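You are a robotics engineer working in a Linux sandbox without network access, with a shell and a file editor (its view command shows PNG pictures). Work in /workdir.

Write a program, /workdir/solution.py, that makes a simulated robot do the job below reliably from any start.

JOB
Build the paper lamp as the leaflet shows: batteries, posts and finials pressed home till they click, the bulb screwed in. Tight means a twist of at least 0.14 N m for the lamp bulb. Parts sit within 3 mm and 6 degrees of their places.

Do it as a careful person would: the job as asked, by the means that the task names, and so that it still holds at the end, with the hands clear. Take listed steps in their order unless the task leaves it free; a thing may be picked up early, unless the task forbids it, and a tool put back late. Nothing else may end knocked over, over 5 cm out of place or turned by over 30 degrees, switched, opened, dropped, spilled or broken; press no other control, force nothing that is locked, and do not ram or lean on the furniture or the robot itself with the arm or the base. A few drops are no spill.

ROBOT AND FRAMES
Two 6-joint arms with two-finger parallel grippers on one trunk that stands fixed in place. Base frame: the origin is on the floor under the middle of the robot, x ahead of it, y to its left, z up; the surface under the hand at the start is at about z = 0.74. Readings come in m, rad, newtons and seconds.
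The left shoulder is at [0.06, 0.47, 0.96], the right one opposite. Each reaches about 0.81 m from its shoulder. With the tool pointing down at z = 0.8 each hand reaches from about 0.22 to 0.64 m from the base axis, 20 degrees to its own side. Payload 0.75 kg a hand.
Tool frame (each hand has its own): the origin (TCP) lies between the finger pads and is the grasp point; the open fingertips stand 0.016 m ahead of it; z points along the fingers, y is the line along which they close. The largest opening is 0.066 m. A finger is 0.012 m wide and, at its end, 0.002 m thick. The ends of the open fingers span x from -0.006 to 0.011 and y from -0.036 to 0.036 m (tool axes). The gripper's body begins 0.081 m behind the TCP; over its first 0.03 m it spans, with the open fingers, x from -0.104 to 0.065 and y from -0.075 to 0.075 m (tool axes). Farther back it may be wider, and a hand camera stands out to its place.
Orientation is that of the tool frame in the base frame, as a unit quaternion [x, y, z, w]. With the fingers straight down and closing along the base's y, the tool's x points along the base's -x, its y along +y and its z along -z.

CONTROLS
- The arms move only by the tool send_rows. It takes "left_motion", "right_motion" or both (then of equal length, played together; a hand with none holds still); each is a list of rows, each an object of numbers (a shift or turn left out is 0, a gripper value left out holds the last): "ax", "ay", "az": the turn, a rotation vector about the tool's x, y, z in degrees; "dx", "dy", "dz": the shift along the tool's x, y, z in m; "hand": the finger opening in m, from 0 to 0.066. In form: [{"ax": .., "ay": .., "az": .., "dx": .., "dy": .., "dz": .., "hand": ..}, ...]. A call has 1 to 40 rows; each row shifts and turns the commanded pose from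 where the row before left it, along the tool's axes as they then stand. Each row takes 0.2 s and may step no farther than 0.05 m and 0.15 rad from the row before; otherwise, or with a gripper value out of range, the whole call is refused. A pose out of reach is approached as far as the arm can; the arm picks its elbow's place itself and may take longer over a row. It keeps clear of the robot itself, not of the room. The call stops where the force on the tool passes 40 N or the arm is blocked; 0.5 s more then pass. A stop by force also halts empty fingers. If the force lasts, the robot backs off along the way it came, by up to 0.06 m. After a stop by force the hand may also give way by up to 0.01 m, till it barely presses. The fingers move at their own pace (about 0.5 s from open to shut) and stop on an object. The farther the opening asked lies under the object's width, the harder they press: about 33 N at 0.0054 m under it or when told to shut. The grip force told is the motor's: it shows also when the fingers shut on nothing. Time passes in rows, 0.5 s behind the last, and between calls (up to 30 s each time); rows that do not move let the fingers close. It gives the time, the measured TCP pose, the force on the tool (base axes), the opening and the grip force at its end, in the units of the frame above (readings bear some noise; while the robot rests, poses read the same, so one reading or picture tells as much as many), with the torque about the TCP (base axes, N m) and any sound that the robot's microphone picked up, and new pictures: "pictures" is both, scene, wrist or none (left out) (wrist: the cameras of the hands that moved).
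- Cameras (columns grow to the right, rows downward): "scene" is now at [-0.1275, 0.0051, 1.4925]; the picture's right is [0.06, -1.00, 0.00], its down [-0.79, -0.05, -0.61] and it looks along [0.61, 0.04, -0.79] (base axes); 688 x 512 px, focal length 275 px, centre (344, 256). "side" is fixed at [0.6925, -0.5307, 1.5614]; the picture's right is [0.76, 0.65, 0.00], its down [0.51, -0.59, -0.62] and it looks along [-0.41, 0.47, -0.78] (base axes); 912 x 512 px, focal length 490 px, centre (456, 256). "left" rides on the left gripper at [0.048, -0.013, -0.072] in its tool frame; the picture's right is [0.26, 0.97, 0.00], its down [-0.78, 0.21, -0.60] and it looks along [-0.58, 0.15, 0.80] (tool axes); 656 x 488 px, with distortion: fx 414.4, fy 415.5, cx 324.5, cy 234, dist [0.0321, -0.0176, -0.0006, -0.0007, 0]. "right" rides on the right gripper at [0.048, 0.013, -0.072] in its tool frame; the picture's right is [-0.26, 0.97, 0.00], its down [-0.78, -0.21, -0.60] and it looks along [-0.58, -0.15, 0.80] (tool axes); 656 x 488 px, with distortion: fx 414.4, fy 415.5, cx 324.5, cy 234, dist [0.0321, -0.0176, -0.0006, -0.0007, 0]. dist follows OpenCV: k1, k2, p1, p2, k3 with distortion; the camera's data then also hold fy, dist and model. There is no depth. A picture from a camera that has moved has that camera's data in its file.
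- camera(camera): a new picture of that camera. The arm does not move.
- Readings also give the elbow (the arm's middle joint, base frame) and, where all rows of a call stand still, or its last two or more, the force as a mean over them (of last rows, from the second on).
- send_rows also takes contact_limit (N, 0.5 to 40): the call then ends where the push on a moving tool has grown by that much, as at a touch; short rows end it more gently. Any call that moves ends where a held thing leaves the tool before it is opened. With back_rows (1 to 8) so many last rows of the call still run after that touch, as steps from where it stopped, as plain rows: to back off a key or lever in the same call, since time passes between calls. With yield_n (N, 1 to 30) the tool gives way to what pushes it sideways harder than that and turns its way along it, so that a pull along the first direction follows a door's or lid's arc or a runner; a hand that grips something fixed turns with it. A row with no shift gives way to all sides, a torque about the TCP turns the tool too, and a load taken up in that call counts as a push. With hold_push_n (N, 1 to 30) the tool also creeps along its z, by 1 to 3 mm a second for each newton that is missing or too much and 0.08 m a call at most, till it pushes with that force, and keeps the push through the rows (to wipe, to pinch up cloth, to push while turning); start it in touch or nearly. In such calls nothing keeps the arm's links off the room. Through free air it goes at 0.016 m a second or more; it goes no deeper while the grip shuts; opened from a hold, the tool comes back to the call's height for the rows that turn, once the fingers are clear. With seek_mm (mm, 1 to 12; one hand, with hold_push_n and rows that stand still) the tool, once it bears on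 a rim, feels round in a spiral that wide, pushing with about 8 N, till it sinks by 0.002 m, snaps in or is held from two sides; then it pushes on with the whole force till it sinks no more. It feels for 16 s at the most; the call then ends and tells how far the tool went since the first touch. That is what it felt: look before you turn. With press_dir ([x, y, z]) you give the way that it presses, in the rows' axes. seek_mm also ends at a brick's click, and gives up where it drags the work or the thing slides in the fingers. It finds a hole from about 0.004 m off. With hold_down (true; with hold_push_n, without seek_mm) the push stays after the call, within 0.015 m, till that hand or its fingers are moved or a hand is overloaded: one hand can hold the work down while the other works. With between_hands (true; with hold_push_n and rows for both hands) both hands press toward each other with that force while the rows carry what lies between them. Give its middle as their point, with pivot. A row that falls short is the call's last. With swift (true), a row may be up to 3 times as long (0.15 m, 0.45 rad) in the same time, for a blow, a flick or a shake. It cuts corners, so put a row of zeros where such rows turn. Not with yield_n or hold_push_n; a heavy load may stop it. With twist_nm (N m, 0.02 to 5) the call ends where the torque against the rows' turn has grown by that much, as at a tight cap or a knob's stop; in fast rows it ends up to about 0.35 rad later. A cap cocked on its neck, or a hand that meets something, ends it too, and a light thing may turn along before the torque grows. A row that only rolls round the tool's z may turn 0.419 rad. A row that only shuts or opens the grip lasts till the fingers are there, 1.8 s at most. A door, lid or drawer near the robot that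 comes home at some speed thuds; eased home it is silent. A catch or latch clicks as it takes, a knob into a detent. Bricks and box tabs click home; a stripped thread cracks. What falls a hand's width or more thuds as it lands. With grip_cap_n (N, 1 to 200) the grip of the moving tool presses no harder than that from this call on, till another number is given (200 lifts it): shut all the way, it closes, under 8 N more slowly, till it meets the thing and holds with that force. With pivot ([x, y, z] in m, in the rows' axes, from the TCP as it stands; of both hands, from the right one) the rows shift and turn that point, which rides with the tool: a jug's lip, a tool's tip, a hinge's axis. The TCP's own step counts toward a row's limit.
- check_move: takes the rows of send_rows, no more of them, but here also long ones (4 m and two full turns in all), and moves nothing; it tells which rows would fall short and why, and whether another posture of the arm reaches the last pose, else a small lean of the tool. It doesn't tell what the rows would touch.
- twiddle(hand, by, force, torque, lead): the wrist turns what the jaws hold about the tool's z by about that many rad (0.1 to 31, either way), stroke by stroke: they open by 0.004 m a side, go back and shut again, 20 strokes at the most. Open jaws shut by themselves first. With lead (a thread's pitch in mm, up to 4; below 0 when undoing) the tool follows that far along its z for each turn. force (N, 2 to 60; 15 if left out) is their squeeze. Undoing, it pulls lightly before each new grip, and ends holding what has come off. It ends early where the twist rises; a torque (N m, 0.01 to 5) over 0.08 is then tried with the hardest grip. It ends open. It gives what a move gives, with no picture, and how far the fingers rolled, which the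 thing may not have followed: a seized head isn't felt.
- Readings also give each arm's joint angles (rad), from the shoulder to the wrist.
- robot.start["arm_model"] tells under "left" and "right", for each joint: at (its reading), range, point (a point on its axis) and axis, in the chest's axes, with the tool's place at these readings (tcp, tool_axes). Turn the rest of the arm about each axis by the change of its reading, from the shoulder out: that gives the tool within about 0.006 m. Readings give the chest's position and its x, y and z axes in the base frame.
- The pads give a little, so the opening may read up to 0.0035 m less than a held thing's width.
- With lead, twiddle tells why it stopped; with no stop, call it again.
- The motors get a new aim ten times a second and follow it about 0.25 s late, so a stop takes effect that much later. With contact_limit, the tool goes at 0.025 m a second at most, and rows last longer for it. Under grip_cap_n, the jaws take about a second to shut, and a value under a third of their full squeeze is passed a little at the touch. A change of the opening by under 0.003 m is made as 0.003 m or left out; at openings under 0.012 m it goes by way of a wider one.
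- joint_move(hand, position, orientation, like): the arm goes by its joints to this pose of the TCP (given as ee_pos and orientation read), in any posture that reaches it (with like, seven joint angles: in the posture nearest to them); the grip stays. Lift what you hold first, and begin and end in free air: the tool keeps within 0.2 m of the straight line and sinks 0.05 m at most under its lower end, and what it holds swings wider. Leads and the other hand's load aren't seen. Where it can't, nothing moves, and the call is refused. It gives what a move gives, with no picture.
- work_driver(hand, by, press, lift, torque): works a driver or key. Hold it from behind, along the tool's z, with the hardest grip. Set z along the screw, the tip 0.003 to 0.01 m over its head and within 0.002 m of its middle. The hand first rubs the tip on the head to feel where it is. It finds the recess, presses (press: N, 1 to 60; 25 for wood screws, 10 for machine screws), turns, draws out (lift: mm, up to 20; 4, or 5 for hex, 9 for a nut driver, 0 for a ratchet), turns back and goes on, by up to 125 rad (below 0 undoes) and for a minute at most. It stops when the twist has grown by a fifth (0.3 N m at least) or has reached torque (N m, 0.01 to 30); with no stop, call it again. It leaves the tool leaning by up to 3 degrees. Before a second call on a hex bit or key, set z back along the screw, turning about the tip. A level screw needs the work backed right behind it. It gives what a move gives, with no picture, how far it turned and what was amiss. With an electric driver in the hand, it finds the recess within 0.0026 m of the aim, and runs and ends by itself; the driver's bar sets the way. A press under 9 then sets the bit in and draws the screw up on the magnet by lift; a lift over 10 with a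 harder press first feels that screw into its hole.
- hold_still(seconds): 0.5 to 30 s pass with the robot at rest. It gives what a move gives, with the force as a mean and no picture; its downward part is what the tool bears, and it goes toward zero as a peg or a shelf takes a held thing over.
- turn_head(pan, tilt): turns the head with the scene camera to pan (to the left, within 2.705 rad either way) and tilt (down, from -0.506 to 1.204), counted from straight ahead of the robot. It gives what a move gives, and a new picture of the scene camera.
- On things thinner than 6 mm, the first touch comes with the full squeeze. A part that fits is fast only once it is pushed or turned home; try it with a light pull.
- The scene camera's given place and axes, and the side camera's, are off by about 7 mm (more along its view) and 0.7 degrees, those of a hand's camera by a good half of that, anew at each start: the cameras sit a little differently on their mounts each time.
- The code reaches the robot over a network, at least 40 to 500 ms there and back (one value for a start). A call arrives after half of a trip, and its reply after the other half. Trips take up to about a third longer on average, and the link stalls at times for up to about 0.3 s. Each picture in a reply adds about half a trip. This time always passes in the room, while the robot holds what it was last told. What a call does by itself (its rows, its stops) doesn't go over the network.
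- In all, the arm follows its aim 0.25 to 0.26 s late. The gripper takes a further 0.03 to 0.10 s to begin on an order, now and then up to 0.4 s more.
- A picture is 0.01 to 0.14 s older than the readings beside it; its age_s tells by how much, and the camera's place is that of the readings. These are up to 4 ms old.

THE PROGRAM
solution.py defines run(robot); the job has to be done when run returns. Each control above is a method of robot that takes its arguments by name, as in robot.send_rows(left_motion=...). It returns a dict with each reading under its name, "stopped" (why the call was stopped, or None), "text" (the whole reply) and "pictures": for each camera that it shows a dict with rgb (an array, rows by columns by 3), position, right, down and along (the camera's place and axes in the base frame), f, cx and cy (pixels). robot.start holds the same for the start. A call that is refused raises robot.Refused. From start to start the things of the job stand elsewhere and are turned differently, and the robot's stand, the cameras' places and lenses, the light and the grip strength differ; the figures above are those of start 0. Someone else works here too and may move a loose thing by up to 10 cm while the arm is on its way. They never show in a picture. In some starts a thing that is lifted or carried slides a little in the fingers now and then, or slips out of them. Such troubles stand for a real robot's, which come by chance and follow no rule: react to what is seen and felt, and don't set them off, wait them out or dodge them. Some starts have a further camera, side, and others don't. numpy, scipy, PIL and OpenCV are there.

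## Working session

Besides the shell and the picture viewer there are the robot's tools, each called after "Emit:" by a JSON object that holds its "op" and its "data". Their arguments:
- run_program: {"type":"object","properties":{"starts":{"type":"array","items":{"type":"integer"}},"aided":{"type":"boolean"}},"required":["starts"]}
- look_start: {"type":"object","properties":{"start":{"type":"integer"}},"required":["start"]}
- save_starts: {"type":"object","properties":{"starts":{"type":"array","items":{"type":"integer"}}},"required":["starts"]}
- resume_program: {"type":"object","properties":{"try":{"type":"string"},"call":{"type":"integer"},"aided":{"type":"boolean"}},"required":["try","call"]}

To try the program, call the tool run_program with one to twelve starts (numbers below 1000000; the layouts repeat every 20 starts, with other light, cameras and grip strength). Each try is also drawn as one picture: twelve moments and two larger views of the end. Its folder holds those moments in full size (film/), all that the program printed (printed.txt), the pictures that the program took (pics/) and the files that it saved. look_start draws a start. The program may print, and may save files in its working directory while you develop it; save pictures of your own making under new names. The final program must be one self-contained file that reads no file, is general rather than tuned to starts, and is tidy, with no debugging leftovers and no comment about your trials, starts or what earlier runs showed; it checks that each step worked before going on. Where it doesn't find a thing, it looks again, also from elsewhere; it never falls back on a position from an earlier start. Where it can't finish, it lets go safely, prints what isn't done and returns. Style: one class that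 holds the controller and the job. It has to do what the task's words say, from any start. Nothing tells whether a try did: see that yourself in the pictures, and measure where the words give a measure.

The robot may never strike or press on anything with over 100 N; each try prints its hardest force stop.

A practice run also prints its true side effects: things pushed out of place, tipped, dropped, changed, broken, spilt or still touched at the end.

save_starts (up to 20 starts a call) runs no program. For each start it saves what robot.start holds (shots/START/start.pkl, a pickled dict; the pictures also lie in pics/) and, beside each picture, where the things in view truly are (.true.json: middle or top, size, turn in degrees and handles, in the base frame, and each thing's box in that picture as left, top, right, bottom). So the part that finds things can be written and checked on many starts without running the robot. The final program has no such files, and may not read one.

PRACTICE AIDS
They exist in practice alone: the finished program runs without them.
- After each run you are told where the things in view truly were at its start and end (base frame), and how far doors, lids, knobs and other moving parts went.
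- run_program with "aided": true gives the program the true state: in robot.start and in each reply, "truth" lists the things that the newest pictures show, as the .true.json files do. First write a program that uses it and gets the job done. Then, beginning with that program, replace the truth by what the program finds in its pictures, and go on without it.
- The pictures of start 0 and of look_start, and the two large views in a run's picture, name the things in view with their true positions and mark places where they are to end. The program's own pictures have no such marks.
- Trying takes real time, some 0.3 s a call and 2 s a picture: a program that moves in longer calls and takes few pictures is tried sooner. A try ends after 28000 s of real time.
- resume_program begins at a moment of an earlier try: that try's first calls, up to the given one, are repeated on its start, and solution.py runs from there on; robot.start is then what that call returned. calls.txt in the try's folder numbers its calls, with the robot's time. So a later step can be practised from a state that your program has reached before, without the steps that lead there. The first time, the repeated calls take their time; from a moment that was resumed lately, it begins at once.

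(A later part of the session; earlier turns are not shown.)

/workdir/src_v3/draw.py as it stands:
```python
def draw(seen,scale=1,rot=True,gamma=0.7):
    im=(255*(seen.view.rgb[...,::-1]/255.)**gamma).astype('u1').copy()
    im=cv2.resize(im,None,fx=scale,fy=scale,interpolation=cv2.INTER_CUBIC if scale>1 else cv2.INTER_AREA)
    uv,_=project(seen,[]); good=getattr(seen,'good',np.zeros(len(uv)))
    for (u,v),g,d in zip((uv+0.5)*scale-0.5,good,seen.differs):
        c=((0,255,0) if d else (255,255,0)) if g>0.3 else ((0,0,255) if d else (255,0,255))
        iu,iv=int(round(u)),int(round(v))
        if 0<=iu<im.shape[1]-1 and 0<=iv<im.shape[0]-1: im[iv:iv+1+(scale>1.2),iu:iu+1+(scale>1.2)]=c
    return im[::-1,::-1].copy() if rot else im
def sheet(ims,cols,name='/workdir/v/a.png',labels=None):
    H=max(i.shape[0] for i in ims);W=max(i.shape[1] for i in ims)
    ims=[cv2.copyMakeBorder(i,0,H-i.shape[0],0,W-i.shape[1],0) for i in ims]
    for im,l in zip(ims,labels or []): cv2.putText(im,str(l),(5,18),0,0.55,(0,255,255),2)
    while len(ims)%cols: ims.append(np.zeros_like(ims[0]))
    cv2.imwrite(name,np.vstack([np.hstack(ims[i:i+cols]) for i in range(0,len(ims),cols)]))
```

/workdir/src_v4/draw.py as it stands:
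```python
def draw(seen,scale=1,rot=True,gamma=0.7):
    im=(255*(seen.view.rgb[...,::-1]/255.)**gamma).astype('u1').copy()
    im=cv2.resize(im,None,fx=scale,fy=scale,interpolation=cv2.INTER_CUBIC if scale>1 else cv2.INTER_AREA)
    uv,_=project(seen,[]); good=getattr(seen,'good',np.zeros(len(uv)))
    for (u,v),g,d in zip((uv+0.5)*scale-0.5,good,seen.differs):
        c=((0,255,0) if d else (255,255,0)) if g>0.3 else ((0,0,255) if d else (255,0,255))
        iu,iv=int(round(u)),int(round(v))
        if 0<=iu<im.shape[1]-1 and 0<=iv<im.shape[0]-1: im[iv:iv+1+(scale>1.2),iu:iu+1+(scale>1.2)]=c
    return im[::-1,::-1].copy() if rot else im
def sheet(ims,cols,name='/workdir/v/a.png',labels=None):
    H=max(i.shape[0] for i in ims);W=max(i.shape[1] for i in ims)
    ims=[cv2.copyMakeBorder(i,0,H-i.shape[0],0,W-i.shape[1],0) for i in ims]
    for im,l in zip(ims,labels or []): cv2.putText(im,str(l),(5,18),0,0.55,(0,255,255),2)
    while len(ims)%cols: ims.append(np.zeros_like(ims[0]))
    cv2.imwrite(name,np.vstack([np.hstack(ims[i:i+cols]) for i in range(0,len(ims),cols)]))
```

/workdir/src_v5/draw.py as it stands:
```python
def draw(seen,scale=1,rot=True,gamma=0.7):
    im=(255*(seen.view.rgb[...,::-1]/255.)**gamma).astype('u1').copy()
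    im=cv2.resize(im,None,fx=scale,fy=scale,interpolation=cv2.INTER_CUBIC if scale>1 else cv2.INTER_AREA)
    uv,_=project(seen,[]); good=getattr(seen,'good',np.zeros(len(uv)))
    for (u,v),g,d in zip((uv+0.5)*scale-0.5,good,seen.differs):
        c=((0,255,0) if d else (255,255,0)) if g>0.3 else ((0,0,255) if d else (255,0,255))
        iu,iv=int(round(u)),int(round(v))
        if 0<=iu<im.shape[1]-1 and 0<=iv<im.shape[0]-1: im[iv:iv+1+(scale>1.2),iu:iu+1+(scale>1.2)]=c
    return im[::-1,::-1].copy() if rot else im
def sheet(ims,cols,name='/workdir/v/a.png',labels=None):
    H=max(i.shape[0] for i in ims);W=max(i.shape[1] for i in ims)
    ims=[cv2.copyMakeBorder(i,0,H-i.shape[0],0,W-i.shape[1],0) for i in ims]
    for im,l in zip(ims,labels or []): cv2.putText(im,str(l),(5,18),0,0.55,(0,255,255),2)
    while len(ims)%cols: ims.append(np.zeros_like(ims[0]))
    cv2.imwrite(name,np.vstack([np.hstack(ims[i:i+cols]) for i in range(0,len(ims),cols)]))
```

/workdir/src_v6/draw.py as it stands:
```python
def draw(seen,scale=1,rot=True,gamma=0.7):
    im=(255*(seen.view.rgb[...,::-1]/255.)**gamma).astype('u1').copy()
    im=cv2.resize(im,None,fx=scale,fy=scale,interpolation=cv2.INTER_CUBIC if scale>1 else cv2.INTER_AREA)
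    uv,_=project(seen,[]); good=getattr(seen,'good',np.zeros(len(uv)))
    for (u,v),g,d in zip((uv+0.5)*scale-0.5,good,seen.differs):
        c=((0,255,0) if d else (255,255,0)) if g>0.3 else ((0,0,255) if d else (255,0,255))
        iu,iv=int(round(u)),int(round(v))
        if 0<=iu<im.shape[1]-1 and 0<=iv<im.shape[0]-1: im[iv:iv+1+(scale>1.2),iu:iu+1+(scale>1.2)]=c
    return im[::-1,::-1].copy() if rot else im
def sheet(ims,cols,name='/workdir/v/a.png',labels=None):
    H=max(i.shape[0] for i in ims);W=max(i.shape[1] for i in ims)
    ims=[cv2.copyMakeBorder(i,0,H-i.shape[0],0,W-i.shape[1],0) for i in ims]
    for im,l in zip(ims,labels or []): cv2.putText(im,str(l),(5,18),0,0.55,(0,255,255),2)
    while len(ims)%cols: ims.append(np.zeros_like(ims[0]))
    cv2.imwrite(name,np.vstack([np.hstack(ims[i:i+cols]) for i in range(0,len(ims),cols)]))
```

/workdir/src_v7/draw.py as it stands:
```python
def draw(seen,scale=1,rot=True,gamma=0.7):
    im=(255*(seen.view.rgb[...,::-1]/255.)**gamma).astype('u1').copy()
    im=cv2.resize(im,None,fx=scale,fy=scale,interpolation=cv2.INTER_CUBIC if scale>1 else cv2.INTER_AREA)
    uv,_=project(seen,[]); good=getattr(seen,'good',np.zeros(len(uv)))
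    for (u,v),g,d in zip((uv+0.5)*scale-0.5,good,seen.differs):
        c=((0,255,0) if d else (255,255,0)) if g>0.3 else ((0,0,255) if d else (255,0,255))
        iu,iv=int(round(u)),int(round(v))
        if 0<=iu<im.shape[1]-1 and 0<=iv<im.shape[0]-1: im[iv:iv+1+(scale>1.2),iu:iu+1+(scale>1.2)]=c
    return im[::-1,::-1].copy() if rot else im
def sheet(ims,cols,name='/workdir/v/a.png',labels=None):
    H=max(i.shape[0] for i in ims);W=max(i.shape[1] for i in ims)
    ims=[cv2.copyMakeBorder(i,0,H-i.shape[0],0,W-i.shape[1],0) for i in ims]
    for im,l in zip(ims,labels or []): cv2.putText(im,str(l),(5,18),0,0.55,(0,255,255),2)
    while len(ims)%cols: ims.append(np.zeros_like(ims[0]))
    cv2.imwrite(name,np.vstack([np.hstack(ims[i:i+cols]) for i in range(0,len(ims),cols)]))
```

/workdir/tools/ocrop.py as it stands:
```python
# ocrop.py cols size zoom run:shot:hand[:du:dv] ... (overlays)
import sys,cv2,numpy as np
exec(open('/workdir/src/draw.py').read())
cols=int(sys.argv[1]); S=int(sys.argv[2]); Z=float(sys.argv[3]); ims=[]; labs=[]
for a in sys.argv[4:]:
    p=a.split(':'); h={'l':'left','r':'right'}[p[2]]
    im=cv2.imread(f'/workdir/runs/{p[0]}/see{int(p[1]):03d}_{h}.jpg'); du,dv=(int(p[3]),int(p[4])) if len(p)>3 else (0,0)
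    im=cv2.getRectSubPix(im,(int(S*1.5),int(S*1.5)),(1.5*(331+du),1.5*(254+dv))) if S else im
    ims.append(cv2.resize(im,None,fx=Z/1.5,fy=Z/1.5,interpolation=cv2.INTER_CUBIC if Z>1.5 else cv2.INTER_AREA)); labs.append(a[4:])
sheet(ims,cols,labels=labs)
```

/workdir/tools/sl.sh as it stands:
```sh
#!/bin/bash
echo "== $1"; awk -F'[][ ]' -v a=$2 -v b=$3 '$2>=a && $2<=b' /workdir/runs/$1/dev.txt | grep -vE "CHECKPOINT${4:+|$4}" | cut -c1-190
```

```bash
cd /workdir; grep -E "SETBACK|TAKE|STEP|DONE|ROOM|ease| base \[|no observer" runs/027_start517/dev.txt | cut -c1-150 | sed -n 8,90p
```

```text
[126 206] SETBACK no battery is within reach
[126 206] SETBACK no battery is within reach
[130 222] SETBACK no battery is within reach
[130 222] SETBACK no battery is within reach
[130 222] SETBACK no battery is within reach
[130 222] SETBACK no battery is within reach
[130 222] TAKE battery [-0.1034 -0.0777  0.0069] right z [0.9996 0.     0.0292] at [-0.0005  0.      0.009 ] lay_down -0.3435
[143 248] STEP lay_down right -0.5832 
[153 271] TAKE battery [ 0.0301 -0.2471  0.0072] right z [ 0.7566 -0.2027 -0.6216] at [-0.0004  0.0001  0.0403] put_in 5.033
[162 286] STEP put_in right 2.286 0
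[187 325] DONE battery
[187 325] TAKE bulb [-0.0939  0.0073  0.0054] right z [ 0.7566  0.2027 -0.6216] at [0.0015 0.0004 0.0478] put_in 3.434
[199 350] ease -0.4
[199 350] ROOM [-0.039   0.012   0.0002] [0.   0.   0.46] 0.237
[222 397] base [-0.032   0.0184  0.0001] [-0.0002 -0.0003  0.1743]
[222 397] ease -0.4
[222 397] ROOM [-0.014   0.012   0.0001] [0.   0.   0.46] 0.1829
[239 435] base [-0.0149  0.0137  0.0002] [-0.     -0.      0.4712]
[239 435] ease 0.1819
[239 435] STEP put_in right 1.459 0
[267 496] stroke 9 0.0576 [-22.5, 12.9, 8.4] [-0.09 -0.44  0.21] 0.0384 q2 0.5661 base [-0.0148  0.0134] 0.4706
[276 511] stroke 9 0.08061 [-24.3, 16.4, 10.7] [-0.01 -0.35  0.21] 0.0386 q2 0.5717 base [-0.015   0.0139] 0.4692
[283 523] stroke 9 0.1166 [-23.9, 15.6, 10.8] [-0.04 -0.27  0.22] 0.0386 q2 0.5786 base [-0.015   0.0145] 0.4697
[291 536] stroke 9 0.04805 [-23.7, 15.9, 10.7] [-0.04 -0.35  0.17] 0.0386 q2 0.5807 base [-0.0151  0.0149] 0.4694
[300 550] stroke 9 0.07046 [-24.6, 16.6, 11.1] [-0.01 -0.29  0.18] 0.0386 q2 0.571 base [-0.0152  0.0148] 0.47
[307 562] stroke 9 0.01328 [-23.1, 15.9, 10.7] [-0.07 -0.44  0.16] 0.0386 q2 0.5727 base [-0.0152  0.0148] 0.4673
[314 573] stroke 9 0.08202 [-23.5, 16.1, 10.9] [-0.01 -0.35  0.21] 0.0386 q2 0.5732 base [-0.0151  0.0149] 0.468
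[321 585] stroke 9 0.06604 [-24.2, 16.8, 10.3] [-0.23 -0.35  0.18] 0.0386 q2 0.5646 base [-0.0151  0.0148] 0.4683
[328 597] stroke 9 0.04408 [-21.9, 14.7, 9.2] [-0.09 -0.46  0.2 ] 0.0386 q2 0.57 base [-0.015   0.0146] 0.4687
[337 611] stroke 9 0.06854 [-25.0, 16.6, 10.5] [-0.2  -0.39  0.2 ] 0.0386 q2 0.5927 base [-0.015   0.0145] 0.4681
[344 623] stroke 9 0.092 [-23.8, 15.9, 10.3] [-0.04 -0.29  0.2 ] 0.0386 q2 0.5835 base [-0.015   0.0149] 0.4682
[352 636] stroke 9 0.08964 [-25.4, 17.3, 11.3] [ 0.01 -0.32  0.21] 0.0386 q2 0.5808 base [-0.0151  0.0155] 0.4651
[359 648] stroke 9 0.06414 [-25.8, 17.2, 11.7] [ 0.03 -0.31  0.18] 0.0386 q2 0.5844 base [-0.015   0.0155] 0.466
[366 660] stroke 9 0.1038 [-23.9, 17.1, 10.6] [-0.02 -0.19  0.18] 0.0386 q2 0.5781 base [-0.0148  0.0152] 0.4655
[373 671] stroke 9 0.06247 [-23.7, 17.1, 10.7] [-0.09 -0.31  0.17] 0.0386 q2 0.5828 base [-0.0147  0.015 ] 0.4649
[380 683] stroke 9 0.06172 [-24.2, 15.8, 9.6] [-0.02 -0.44  0.22] 0.0386 q2 0.595 base [-0.0146  0.0149] 0.4648
[389 697] stroke 8 0.2071 [-22.9, 14.5, 9.6] [-0.06 -0.34  0.34] 0.0384 q2 0.7537 base [-0.0145  0.0147] 0.4652
[396 708] stroke 8 0.5306 [-9.8, 4.9, 7.6] [-0.09 -0.24  0.67] 0.0386 q2 0.7629 base [-0.0145  0.0147] 0.4639
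[403 720] stroke 8 0.4294 [-20.2, 12.6, 8.4] [-0.11 -0.32  0.58] 0.0388 q2 0.7569 base [-0.0146  0.0145] 0.4641
[410 729] DONE bulb
[410 729] TAKE post [-0.155   0.1501  0.0011] right z [ 0.      0.8415 -0.5403] at [0.     0.0034 0.0878] put_in 1.861
[422 756] STEP put_in right 1.158 0
[445 790] DONE post
[445 790] TAKE post [-0.1551  0.3451  0.0011] left z [-0.     -0.7174 -0.6967] at [-0.     -0.0029  0.0872] put_in 3.387
[457 818] STEP put_in left 2.002 0
[486 857] DONE post
[486 857] TAKE post [-0.1549  0.2801  0.0013] left z [-0.     -0.7833 -0.6216] at [-0.     -0.0031  0.0675] put_in 3.215
[498 887] STEP put_in left 1.441 0
[528 931] DONE post
[528 931] TAKE post [-0.1548  0.2151  0.0012] left z [-0.     -0.8912 -0.4536] at [-0.     -0.0036  0.0482] put_in 3.804
[541 966] STEP put_in left 1.815 0
[572 1010] DONE post
[572 1010] TAKE panel [-0.16   -0.3307  0.    ] right z [-0.1987  0.     -0.9801] at [ 0.015 -0.     0.127] pass_over -1.679
[584 1051] STEP pass_over right -3.455 
[607 1101] STEP put_in left 0.3945 0.022
[641 1147] DONE panel
[641 1147] TAKE panel [-0.1596 -0.1508 -0.0003] right z [ 0.932   0.     -0.3624] at [0.    0.    0.127] put_in 2.064
[646 1172] SETBACK the panel is not where it was
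[649 1182] TAKE panel [-0.1598 -0.1501  0.0002] right z [ 0.932   0.     -0.3624] at [0.    0.    0.127] put_in 2.077
[659 1203] STEP put_in right 0.3304 0.011
[722 1302] TAKE panel [-0.1601 -0.2112  0.0003] right z [ 0.8912  0.     -0.4536] at [0.    0.    0.127] put_in 1.584
[734 1329] STEP put_in right 0.05577 0.011
[740 1343] SETBACK the base is not where it was
[743 1359] base [-0.018   0.021   0.0005] [-0.0001  0.0001  0.462 ]
[745 1380] base [-0.0183  0.0209  0.0005] [-0.0001  0.0001  0.4618]
[745 1380] STEP put_in right -3.966 0.011
[830 1491] SETBACK the panel does not go in
[830 1491] STEP put_in right -7.913 0.022
[915 1602] SETBACK the panel does not go in
[915 1602] STEP put_in right -12.61 0.022
[993 1696] SETBACK the panel does not go in
[997 1702] SETBACK no way leads on with the panel
[997 1702] STEP pass_over right -5.185 
[1020 1762] STEP put_in left -0.6299 0.011
[1108 1869] SETBACK the panel does not go in
[1108 1869] STEP put_in left -2.902 0.022
[1197 1966] SETBACK the panel does not go in
[1197 1966] STEP pass_over left -1.887 
[1219 2017] STEP put_in right -0.06447 0.011
[1288 2095] SETBACK the panel does not go in
[1288 2095] STEP put_in right -3.594 0.022
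[1368 2182] SETBACK the panel does not go in
[1368 2182] STEP pass_over right -3.193 
```

```bash
cd /workdir; tools/sl.sh 027_start517 659 746 | cut -c1-185
```

```text
== 027_start517
[659 1203] see 152 r [0.2, -0.2, -0.0, 0.1, 0.1, 0.3] 0.68/365 panel 0.54/50 [1.0, -0.6, -0.5, -3.4, -9.6, -5.7]
[659 1203] STEP put_in right 0.3304 0.011
[664 1215] see 153 l [0.5, 0.3, -0.5, 0.2, 0.5, 0.7] r [-0.1, -0.3, -0.1, 0.3, 0.1, -0.2] 0.80/1447 panel 0.66/238 [-0.9, -0.1, 1.8, 0.1, 9.5, -0.0]
[664 1215] rival 0.6562 238.9 0.6597 238.9 [-0.   0.   0.1 -0.3 -0.9 -0.1]
[664 1215] base share 0.9424 112.5
[664 1215] misfit panel [ -0.2  -0.7 185.7] [-4. 10. -0.]
[667 1218] see 154 l [0.1, 0.1, -0.1, 0.0, 0.1, 0.2] r [0.3, 0.0, 0.1, -0.2, -0.0, 0.1] 0.81/1396 panel 0.70/256 [0.2, 0.2, -0.8, 1.7, -0.9, 0.3]
[667 1218] rival 0.7013 256.2 0.6788 257.2 [ 0.  -0.2 -0.3 -1.6 -0.9 -0.2]
[667 1218] misfit panel [ -1.4   1.2 166.8] [7. 1. 5.]
[670 1221] see 155 l [-0.0, 0.0, -0.1, -0.1, -0.1, 0.1] r [0.0, -0.0, 0.0, 0.0, 0.0, 0.0] 0.81/1397 panel 0.69/261 [-0.1, 0.1, -0.2, 0.8, 1.2, 0.1]
[670 1221] rival 0.6861 261.2 0.6896 263.2 [-0.  -0.1 -0.2 -0.8  0.3  0.1]
[670 1221] misfit panel [  0.3   0.2 166.5] [-0.  0.  4.]
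[673 1226] see 156 l [0.0, 0.0, -0.1, -0.0, -0.0, 0.1] r [0.0, -0.1, -0.0, 0.1, 0.0, -0.0] 0.82/1343 panel 0.71/279 [-0.0, 0.0, -0.1, 0.0, -0.3, -0.3]
[673 1226] rival 0.7104 279 0.707 279 [-0.  -0.  -0.  -0.1  0.3 -0. ]
[673 1226] misfit panel [  1.1   0.  154.2] [  1. -11.   1.]
[674 1229] pressed 5 [0.8, 2.6, 4.3] [0.05, 0.06, -0.13] False
[677 1230] see 157 l [0.1, 0.0, -0.1, 0.0, -0.0, 0.3] r [-0.3, -0.2, -0.0, 0.1, -0.0, 0.0] 0.83/1262 panel 0.75/279 [0.0, 0.0, 0.0, 0.2, -0.5, -0.4]
[677 1230] rival 0.7482 279.2 0.7507 278.2 [-0.  -0.   0.1 -0.2  0.6  0.1]
[677 1230] misfit panel [ -2.5  -0.4 133.8] [-5. 19. -1.]
[680 1233] see 158 l [0.0, -0.0, -0.1, 0.0, 0.1, 0.1] r [0.2, -0.0, 0.1, 0.0, 0.0, 0.1] 0.83/1310 panel 0.74/288 [0.3, 0.2, -0.3, 1.1, -2.1, -0.2]
[680 1233] rival 0.7417 288.8 0.7362 291.8 [ 0.  -0.1 -0.2 -0.8 -0.2  0. ]
[680 1233] misfit panel [  0.6  -0.3 140.5] [-3. -1.  2.]
[683 1238] see 159 l [0.0, 0.0, -0.0, -0.1, 0.1, 0.3] r [-0.1, -0.1, -0.0, 0.1, 0.0, -0.1] 0.82/1253 panel 0.74/287 [-0.3, -0.2, 0.2, -1.4, 1.8, -0.6]
[683 1238] rival 0.7362 287.1 0.7404 286.1 [ 0.   0.1  0.1  0.6 -0.2  0.1]
[683 1238] misfit panel [  0.7   0.7 128.6] [-1. -3.  6.]
[686 1242] see 160 l [0.0, 0.0, -0.0, -0.1, 0.1, 0.1] r [-0.1, -0.2, 0.0, 0.1, 0.2, -0.3] 0.83/1125 panel 0.77/294 [-0.8, -0.2, 0.1, -1.9, 6.0, -1.0]
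[686 1242] misfit panel [-0.3  0.3 97.5] [-4.  3.  4.]
[689 1246] see 161 l [0.1, 0.1, 0.0, 0.1, 0.2, 0.0] r [0.1, 0.1, -0.0, -1.0, 0.7, 0.1] 0.79/1049 panel 0.74/253 [0.2, -0.2, -0.8, -2.0, -1.4, -0.1]
[689 1246] rival 0.7431 253.1 0.7157 252.8 [ 0.   0.2 -0.1  1.5 -0.4 -0.2]
[689 1246] misfit panel [ 0.8 -0.1 66.7] [-5. -4.  5.]
[692 1250] see 162 l [0.1, 0.0, -0.0, 0.1, 0.1, -0.0] r [0.0, -0.1, 0.1, -0.3, 0.3, -0.0] 0.81/952 panel 0.75/169 [-0.7, -0.1, -0.8, -1.1, 5.5, -0.0]
[692 1250] misfit panel [-0.3  0.2 35.6] [2. 4. 2.]
[695 1254] see 163 l [0.0, 0.1, -0.0, 0.0, 0.2, -0.1] r [0.0, -0.1, 0.0, 0.7, -0.1, -0.1] 0.82/826 panel 0.78/121 [-0.1, -0.1, 0.8, -0.7, 0.3, 0.3]
[695 1254] misfit panel [-0.8 -0.1 11.4] [-0.  4.  2.]
[700 1260] see 164 l [0.0, -0.0, -0.0, -0.0, 0.2, -0.3] r [0.1, -0.1, 0.0, 0.4, 0.0, 0.9] 0.83/1270 panel 0.78/203 [1.2, 3.6, -5.5, -41.5, -18.0, 5.0]
[700 1260] rival 0.7771 203.2 0.6865 166.9 [ 0.9 -2.6 -4.2 39.7  3.4 -7.9]
[700 1260] misfit panel [-1.2  2.8  3.8] [-42.  -6.   5.]
[700 1260] AGAIN panel 1
[704 1277] see 165 l [0.7, 0.3, 0.0, -2.0, 0.1, -0.5] 0.71/872 panel 0.28/48 [-0.0, -0.2, -0.1, 18.4, -0.5, 4.3]
[706 1279] see 166 l [0.3, 0.2, -0.0, -0.6, -0.1, -0.1] 0.75/854 panel 0.36/48 [-0.0, 0.0, 0.0, 1.6, -0.0, -0.4]
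[709 1284] at part left [-0.9019  0.7365 -2.8047]
[710 1285] closed 0.0034
[714 1291] see 167 l [0.2, 0.0, 0.0, 0.2, -0.3, -0.4] r [-0.0, -0.2, 0.0, 1.2, 0.8, 1.5] 0.46/1490 panel 0.47/112 [-1.5, 0.4, -1.9, 2.5, 3.9, 1.4]
[714 1291] rival 0.4688 112.7 0.4281 119 [-3.  -0.3 -0.1 -2.4 -1.2 -1.2]
[714 1291] base share 0.2936 196.4
[714 1291] misfit panel [-4.8  3.8  3.9] [-16.  -2.   6.]
[717 1295] see 168 l [0.2, 0.1, -0.1, -0.3, -0.2, -0.2] r [-0.1, 0.1, -0.1, 0.3, -0.0, 0.3] 0.49/1388 panel 0.45/105 [0.6, 0.0, -0.2, -0.2, -3.0, 0.2]
[717 1295] rival 0.4483 106 0.7544 129.7 [ 3.1 -0.  -0.1  0.1 -1.3 -0.2]
[717 1295] JUMP
[717 1295] see 169 l [0.1, 0.0, -0.0, -0.1, -0.3, -0.1] r [-0.0, 0.0, -0.1, 0.2, -0.0, 0.2] 0.52/1394 panel 0.76/128 [-0.3, -0.5, 0.0, -4.0, 1.6, -0.7]
[717 1295] misfit panel [-0.   4.8 -0.8] [ 4. -2.  6.]
[722 1302] see 170 l [0.2, 0.1, 0.1, -0.9, -0.3, -0.7] r [-0.0, 0.1, -0.0, 0.1, -0.0, -0.0] 0.55/1640 panel 0.86/169 [1.7, -0.4, 3.1, -14.8, -3.3, -4.2]
[722 1302] misfit panel [-0.2  5.6 -1.5] [-8.  4.  4.]
[722 1302] TAKE panel [-0.1601 -0.2112  0.0003] right z [ 0.8912  0.     -0.4536] at [0.    0.    0.127] put_in 1.584
[726 1319] see 171 r [-0.2, 0.4, 1.5, -4.4, -1.3, 1.3] 0.57/781 panel 0.44/155 [-0.0, -0.1, -0.0, 13.5, -0.1, -0.7]
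[728 1321] see 172 r [0.0, 0.2, 0.3, -1.4, -0.1, 0.4] 0.56/726 panel 0.37/138 [0.0, 0.1, -0.0, 1.1, 0.0, -0.5]
[730 1324] at part right [ 0.6308  0.9258 -0.7825]
[731 1326] closed 0.0034
[732 1327] lift 0.0175 [-0.9205 -0.1855 18.0398] [0.6, -0.3, -9.2]
[733 1329] lift 0.035 [-0.3166 -0.2027 35.1524] [-1.6, 0.3, -9.1]
[734 1329] see 173 r [-0.0, 0.5, 0.5, -2.3, -0.2, 0.1] 0.65/806 panel 0.48/60 [-1.5, -0.1, -0.7, -0.3, 9.1, 2.6]
[734 1329] STEP put_in right 0.05577 0.011
[740 1343] see 174 l [-0.3, 0.4, 0.8, 0.2, 1.0, 1.8] r [0.2, -0.1, 0.0, -0.1, 0.4, 0.7] 0.57/1379 panel 0.63/287 [2.2, 0.6, -0.1, 3.9, -7.0, 0.8]
[740 1343] rival 0.6312 287.3 0.6533 286.9 [ 0.2 -0.5 -0.1 -3.7 -0.7 -0.3]
[740 1343] base share 0.09314 68.01
[740 1343] SETBACK the base is not where it was
[740 1343] misfit panel [  2.7  -1.8 176.9] [ 1. -6. -1.]
[743 1359] see 175 l [0.5, 0.3, 0.1, -0.3, -0.3, -0.3] 0.81/1058 base 0.49/139 [0.5, 4.4, 0.0, -0.0, -0.0, 8.0]
[743 1359] rival 0.4882 139.8 0.08776 107.2 [  31.6 -108.1   -0.     0.     0.  -234.8]
[743 1359] rival 0.4882 139.8 0.0216 152.5 [ -87.7  -81.6   -0.     0.     0.  -109.1]
[743 1359] rival 0.4882 139.8 0.4587 139.7 [ 0.1  0.1 -0.   0.   0.  -0.1]
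[743 1359] rival 0.4882 139.8 0.4533 139.7 [ 0.1  0.1 -0.   0.   0.  -0.2]
[743 1359] rival 0.4882 139.8 0.009105 60.49 [106.4  11.   -0.    0.    0.  138.6]
[743 1359] rival 0.4882 139.8 0.4547 139.7 [ 0.1  0.1 -0.  -0.   0.  -0.2]
[743 1359] rival 0.4882 139.8 0.3776 121.3 [-0.5 36.6  0.   0.   0.  -7.8]
[743 1359] rival 0.4882 139.8 0.03156 148.2 [-40.1 -33.7  -0.    0.    0.    2.2]
[743 1359] rival 0.4882 139.8 0.04767 184 [  31.2  -62.2   -0.     0.     0.  -240.8]
[743 1359] rival 0.4882 139.8 0.4474 139.7 [ 0.1  0.1 -0.   0.   0.  -0.2]
[743 1359] rival 0.4882 139.8 0.04777 191.5 [  -0.1 -120.    -0.     0.     0.    -2. ]
[743 1359] rival 0.4882 139.8 0.4546 139.7 [ 0.1  0.1 -0.   0.   0.  -0.3]
[743 1359] rival 0.4882 139.8 0.4541 139.7 [ 0.1  0.1 -0.   0.   0.  -0.2]
[743 1359] rival 0.4882 139.8 0.4576 139.7 [ 0.1  0.1 -0.   0.   0.  -0.2]
[743 1359] rival 0.4882 139.8 0.2323 131.3 [  65.5 -108.1   -0.     0.     0.   -66.3]
[743 1359] rival 0.4882 139.8 0.1216 135.6 [-13.3  -0.9  -0.    0.    0.   82.5]
[743 1359] rival 0.4882 139.8 0.03556 122.5 [ 69.9 -27.8  -0.    0.    0.  145.2]
[743 1359] rival 0.4882 139.8 0.03812 102.7 [-65.5  -6.3  -0.    0.    0.  166.6]
[743 1359] rival 0.4882 139.8 0.1188 137.8 [  4.7 -33.9  -0.    0.    0.  104.8]
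[743 1359] rival 0.4882 139.8 0.1596 111.9 [  9.5 109.4  -0.    0.    0.  -35.8]
[743 1359] rival 0.4882 139.8 0.04622 133.4 [-26.1  51.2  -0.    0.    0.  282.3]
[743 1359] rival 0.4882 139.8 0.138 123 [-4.5 46.2 -0.   0.   0.  58.4]
[743 1359] rival 0.4882 139.8 0.4594 139.7 [ 0.1  0.1 -0.  -0.   0.  -0.1]
[743 1359] rival 0.4882 139.8 0.0449 194.6 [ 12.  -86.2  -0.    0.    0.  185.3]
[743 1359] rival 0.4882 139.8 0.09488 129.9 [87.5 96.2 -0.   0.   0.  74.3]
[743 1359] rival 0.4882 139.8 0.4525 139.7 [ 0.1  0.1 -0.   0.   0.  -0.3]
[743 1359] rival 0.4882 139.8 0.05944 125.5 [ -17.2  -84.2   -0.     0.     0.  -381.3]
[743 1359] rival 0.4882 139.8 0.0959 136.1 [ -3.5 -80.1  -0.    0.    0.  -79.2]
[743 1359] rival 0.4882 139.8 0.02605 85.34 [  37.9 -118.1   -0.     0.     0.  -359.5]
[743 1359] rival 0.4882 139.8 0.01092 164.8 [  58.7    5.4   -0.     0.     0.  -465.9]
[743 1359] rival 0.4882 139.8 0.1511 62.05 [132.3   5.3  -0.    0.    0.   76.8]
[743 1359] rival 0.4882 139.8 0.004731 157.3 [-63.6 -25.6  -0.    0.    0.  -50. ]
[743 1359] rival 0.4882 139.8 0.0526 195.1 [-120.3   -0.1   -0.     0.     0.    -0.3]
[743 1359] rival 0.4882 139.8 0.08923 184.3 [  59.7   58.7   -0.     0.     0.  -198.4]
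[743 1359] rival 0.4882 139.8 0.06243 108.5 [-13.2 -24.8   0.    0.    0.  371.3]
[743 1359] rival 0.4882 139.8 0.01128 152.8 [-99.2 -34.   -0.    0.    0.  -89.3]
[743 1359] rival 0.4882 139.8 0.04526 162.4 [ 11.4 -93.9  -0.    0.    0.  238.2]
[743 1359] rival 0.4882 139.8 0.4527 139.7 [ 0.1  0.1 -0.   0.   0.  -0.2]
[743 1359] rival 0.4882 139.8 0.02399 129.6 [ -31.7  -89.2    0.     0.     0.  -181.3]
[743 1359] rival 0.4882 139.8 0.01593 142.4 [  41.4    0.1   -0.     0.     0.  -242.1]
[743 1359] rival 0.4882 139.8 0.4649 139.7 [ 0.1  0.1 -0.  -0.   0.  -0.1]
[743 1359] rival 0.4882 139.8 0.02693 81.67 [ -97.    26.    -0.     0.     0.  -334.2]
[743 1359] rival 0.4882 139.8 0.001399 106 [ -19.9   21.6   -0.     0.     0.  -222.6]
[743 1359] rival 0.4882 139.8 0.007569 186 [ 54.4 -33.3  -0.    0.    0.  196.1]
[743 1359] rival 0.4882 139.8 0.02267 100.8 [-36.6  23.9  -0.    0.    0.  -24.5]
[743 1359] rival 0.4882 139.8 0.05704 173.6 [ -4.2 -34.3  -0.    0.    0.  -62.8]
[743 1359] rival 0.4882 139.8 0.1161 139 [  2.2 -41.   -0.    0.    0.  120.9]
[743 1359] rival 0.4882 139.8 0.1608 217.4 [15.1 66.9 -0.   0.   0.  84. ]
[743 1359] rival 0.4882 139.8 0.05118 191.5 [  -0.1 -120.    -0.     0.     0.    -2. ]
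[743 1359] rival 0.4882 139.8 0.03861 165.4 [  5.6  52.8  -0.    0.    0.  328.4]
[743 1359] rival 0.4882 139.8 0.4539 139.7 [ 0.1  0.1 -0.   0.   0.  -0.1]
[743 1359] rival 0.4882 139.8 0.454 139.7 [ 0.1  0.1 -0.   0.   0.  -0.2]
[743 1359] rival 0.4882 139.8 0.04983 105.3 [-10.4  -5.2  -0.    0.    0.  120.8]
[743 1359] rival 0.4882 139.8 0.01848 160.6 [ -86.3  -32.5   -0.     0.     0.  -255.2]
[743 1359] rival 0.4882 139.8 0.06286 51.11 [115.5 115.8  -0.    0.    0.  -12.2]
[743 1359] rival 0.4882 139.8 0.1108 179.3 [   8.3 -111.3   -0.     0.     0.   127.2]
[743 1359] rival 0.4882 139.8 0.01495 115.4 [ -60.3   97.2   -0.     0.     0.  -136.1]
[743 1359] rival 0.4882 139.8 0.4543 139.7 [ 0.1  0.1 -0.   0.   0.  -0.2]
[743 1359] rival 0.4882 139.8 0.4565 139.7 [ 0.1  0.1 -0.   0.   0.  -0.2]
[743 1359] rival 0.4882 139.8 0.0006236 144.9 [  41.    23.7   -0.     0.     0.  -260.7]
[743 1359] base [-0.018   0.021   0.0005] [-0.0001  0.0001  0.462 ]
[745 1380] see 176 l [0.2, 0.1, 0.1, -0.8, -0.1, -0.2] 0.82/1273 base 0.88/175 [-0.3, 0.0, -0.0, -0.0, -0.0, -0.2]
[745 1380] base [-0.0183  0.0209  0.0005] [-0.0001  0.0001  0.4618]
[745 1380] STEP put_in right -3.966 0.011
```

```bash
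cd /workdir; grep -h "base share" runs/02[267]_*/dev.txt | awk '$6>60{print $5}' | sort -n | head -24 | tr '\n' ' '; grep -h "base share" runs/02[267]_*/dev.txt | wc -l; echo; grep -c AGAIN runs/02[267]_*/dev.txt | grep -v ":0"; grep -h -B3 AGAIN runs/02[267]_*/dev.txt | grep -E "misfit|AGAIN" | uniq | cut -c1-100; python3 tools/ocrop.py 2 0 1.1 027_start517:164:l 027_start517:164:r 027_start517:166:l 027_start517:167:r
```

```text
0.09314 0.2465 0.2805 0.2853 0.2936 0.41 0.4861 0.4976 0.5088 0.5212 0.6086 0.6193 0.6325 0.6356 0.6429 0.6434 0.6435 0.6454 0.6454 0.6478 0.6511 0.6614 0.662 0.6652 610

runs/022_start208/dev.txt:1
runs/022_start209/dev.txt:1
runs/026_start411/dev.txt:1
runs/026_start423/dev.txt:1
runs/026_start427/dev.txt:1
runs/027_start416/dev.txt:1
runs/027_start500/dev.txt:1
runs/027_start517/dev.txt:1
[948 1671] misfit finial [-0.5 -0.4  1.4] [ 2. -6. 16.]
[948 1671] AGAIN finial 1
[606 1003] misfit panel [-1.2  1.9  4. ] [-40.  -6.   7.]
[606 1003] AGAIN panel 1
[804 1221] misfit panel [ 0.5  3.4 -0.3] [20. -8. -1.]
[804 1221] AGAIN panel 1
[950 1555] misfit finial [-0.3  0.1  1.1] [ 31. -29.   3.]
[950 1555] AGAIN finial 1
[499 863] misfit panel [ 0.5 -3.6 -1.9] [-1.  2.  7.]
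[499 863] AGAIN panel 1
[406 776] misfit post [-1.3 -0.7  8.9] [-15.  62.  -9.]
[406 776] AGAIN post 0
[617 1124] misfit panel [ 2.3  2.  -2.2] [ -5. -21.   5.]
[617 1124] AGAIN panel 1
[700 1260] misfit panel [-1.2  2.8  3.8] [-42.  -6.   5.]
[700 1260] AGAIN panel 1
```

View /workdir/v/a.png

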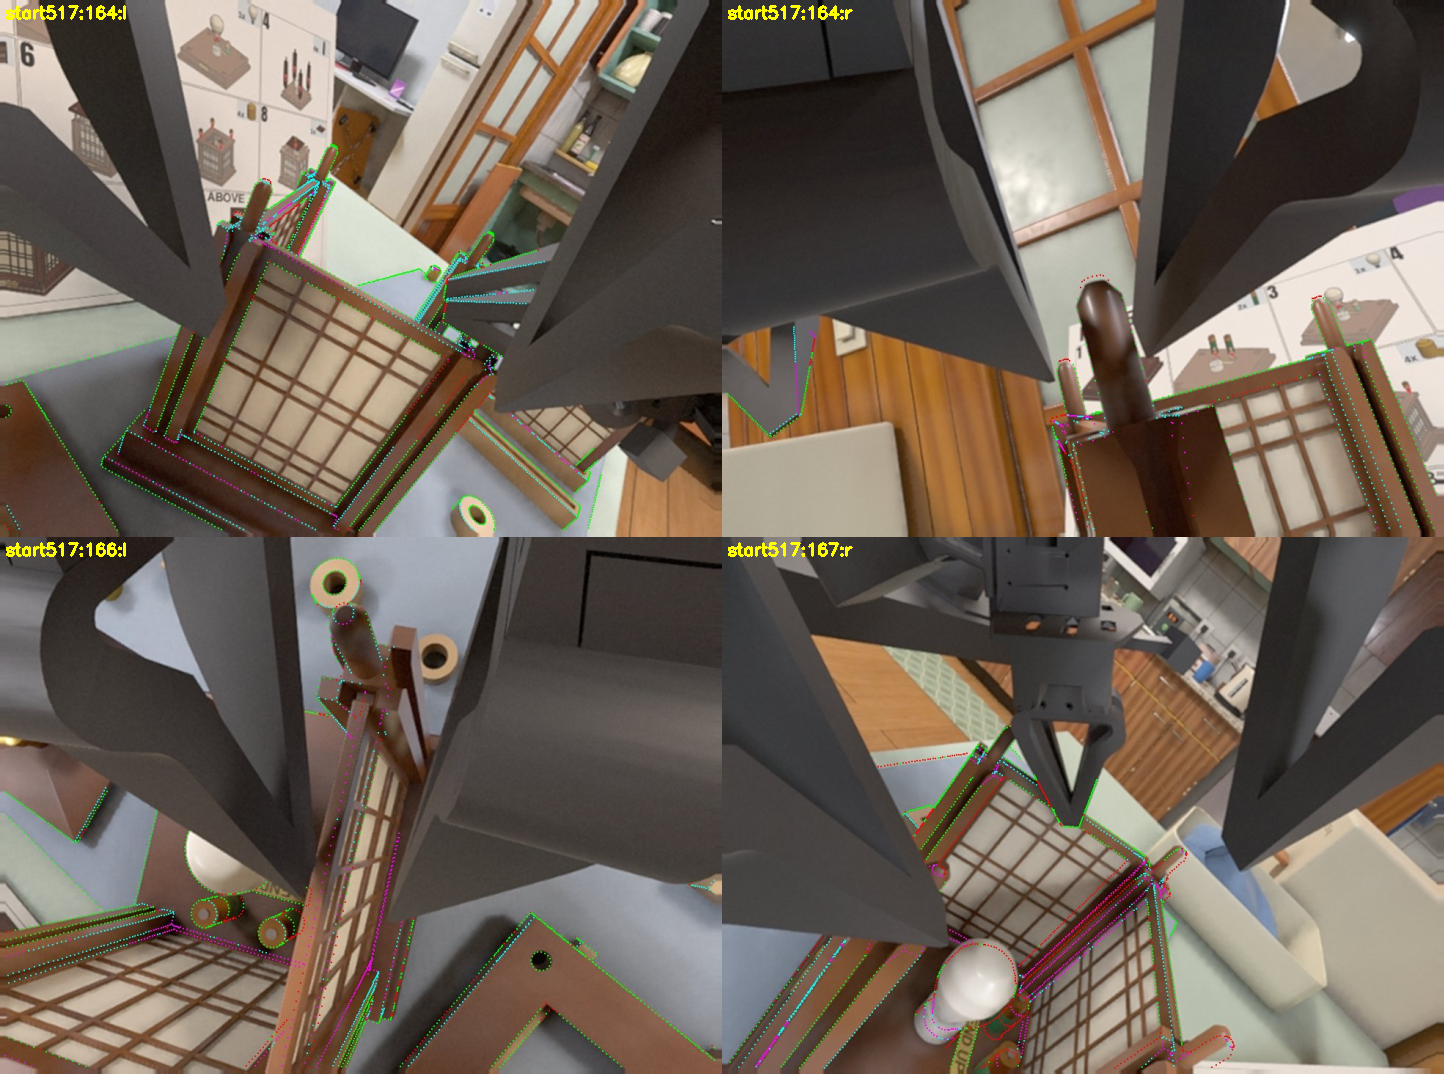

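```bash
cd /workdir && wc -l src/*.py && grep -n "def " src/job.py
```

```text
   661 src/core.py
    77 src/dev.py
    15 src/draw.py
    18 src/exp1.py
    31 src/exp10.py
    17 src/exp11.py
     2 src/exp12.py
    10 src/exp13.py
    35 src/exp14.py
    36 src/exp2.py
    26 src/exp3.py
   128 src/exp4.py
    19 src/exp5.py
    82 src/exp6.py
    26 src/exp7.py
    14 src/exp8.py
    17 src/exp9.py
    60 src/explib.py
     1 src/full.py
   745 src/job.py
   180 src/kin.py
    50 src/kin0.py
   224 src/model.py
    38 src/model0.py
    24 src/shapes0.py
    12 src/t1.py
   343 src/vision.py
   325 src/vision0.py
    65 src/ways.py
  3281 total
2:    def park(self, arm):
9:    def margin(self):
13:    def best_pose(self, arm, poses, jaws, rise, things, margin):
35:    def picks(self, arm, kind, T, choice, things):
46:    def holds_on(self, part):
52:    def ending(self, arm, part, grip, seat, margin):
63:    def plans(self, part, holds, seat, margin):
78:    def resting_places(self, part):
88:    def layings(self, hold, kind, T, things):
94:    def plan_rests(self, part, holds, ends):
109:    def plan_passes(self, part, holds, ends, margin):
136:    def panel_ease(self, T):
144:    def view(self, arm, spot, distance, heading, pitch):
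149:    def visit(self, spot, pitch):
156:    def survey(self):
171:    def search_for(self, kind, near=()):
179:    def find_again(self, part, seat):
199:    def find_base(self, *poses):
214:    def see_held(self, arm, slide=0.0003, turn=0.005, alone=False):
230:    def observe(self, arm, marks):
234:        def liking(along):
247:    def inspect(self, arm):
252:    def watch(self, arm, goal):
263:    def nearest_way(self, part, seat):
267:    def misfit(self, part, seat):
279:    def has_dropped(arm):
282:    def shut(self, arm, jaws, harder=0.0):
289:    def grasp(self, arm, part, grip):
316:    def attach(self, arm, part, grip):
323:    def let_go(self, arm):
333:    def take(self, arm, part, grip):
339:    def lift(self, arm):
357:    def lay_down(self, arm, rest):
368:    def pass_over(self, giver, place, grip):
380:    def over(self, arm, goal, height):
387:    def press(self, arm, force):
395:    def back_out(self, arm, goal, height):
402:    def thread(self, arm, goal, height, stray):
426:    def put_in(self, arm, goal, slide):
440:    def straighten(self, arm, goal):
448:    def send_home(self, arm, goal, slide=0):
481:    def is_home(self, part, seat):
489:    def fix(self, part, seat):
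495:    def swing(self, arm, T, bulb, width, margin, steps=18, aside=np.zeros(3)):
508:    def stroke(self, arm, bulb, steps, place):
523:    def screw_in(self, bulb, seat):
561:    def base_way(self, goal):
566:    def better_place(self):
583:    def base_holds(self, goal):
595:    def make_room(self):
608:    def move_base(self, arm, grip, goal):
626:    def attempt(self, step, *arguments):
636:    def free_hands(self, seat=None):
646:    def advance(self, kind, seat):
678:    def carry_on(self, arm, seat):
689:    def push_again(self, part, seat):
703:    def built(self, kind):
706:    def install(self, kind, number):
716:    def put_away(self, arm):
725:    def assemble(self):
732:    def build(self):
```

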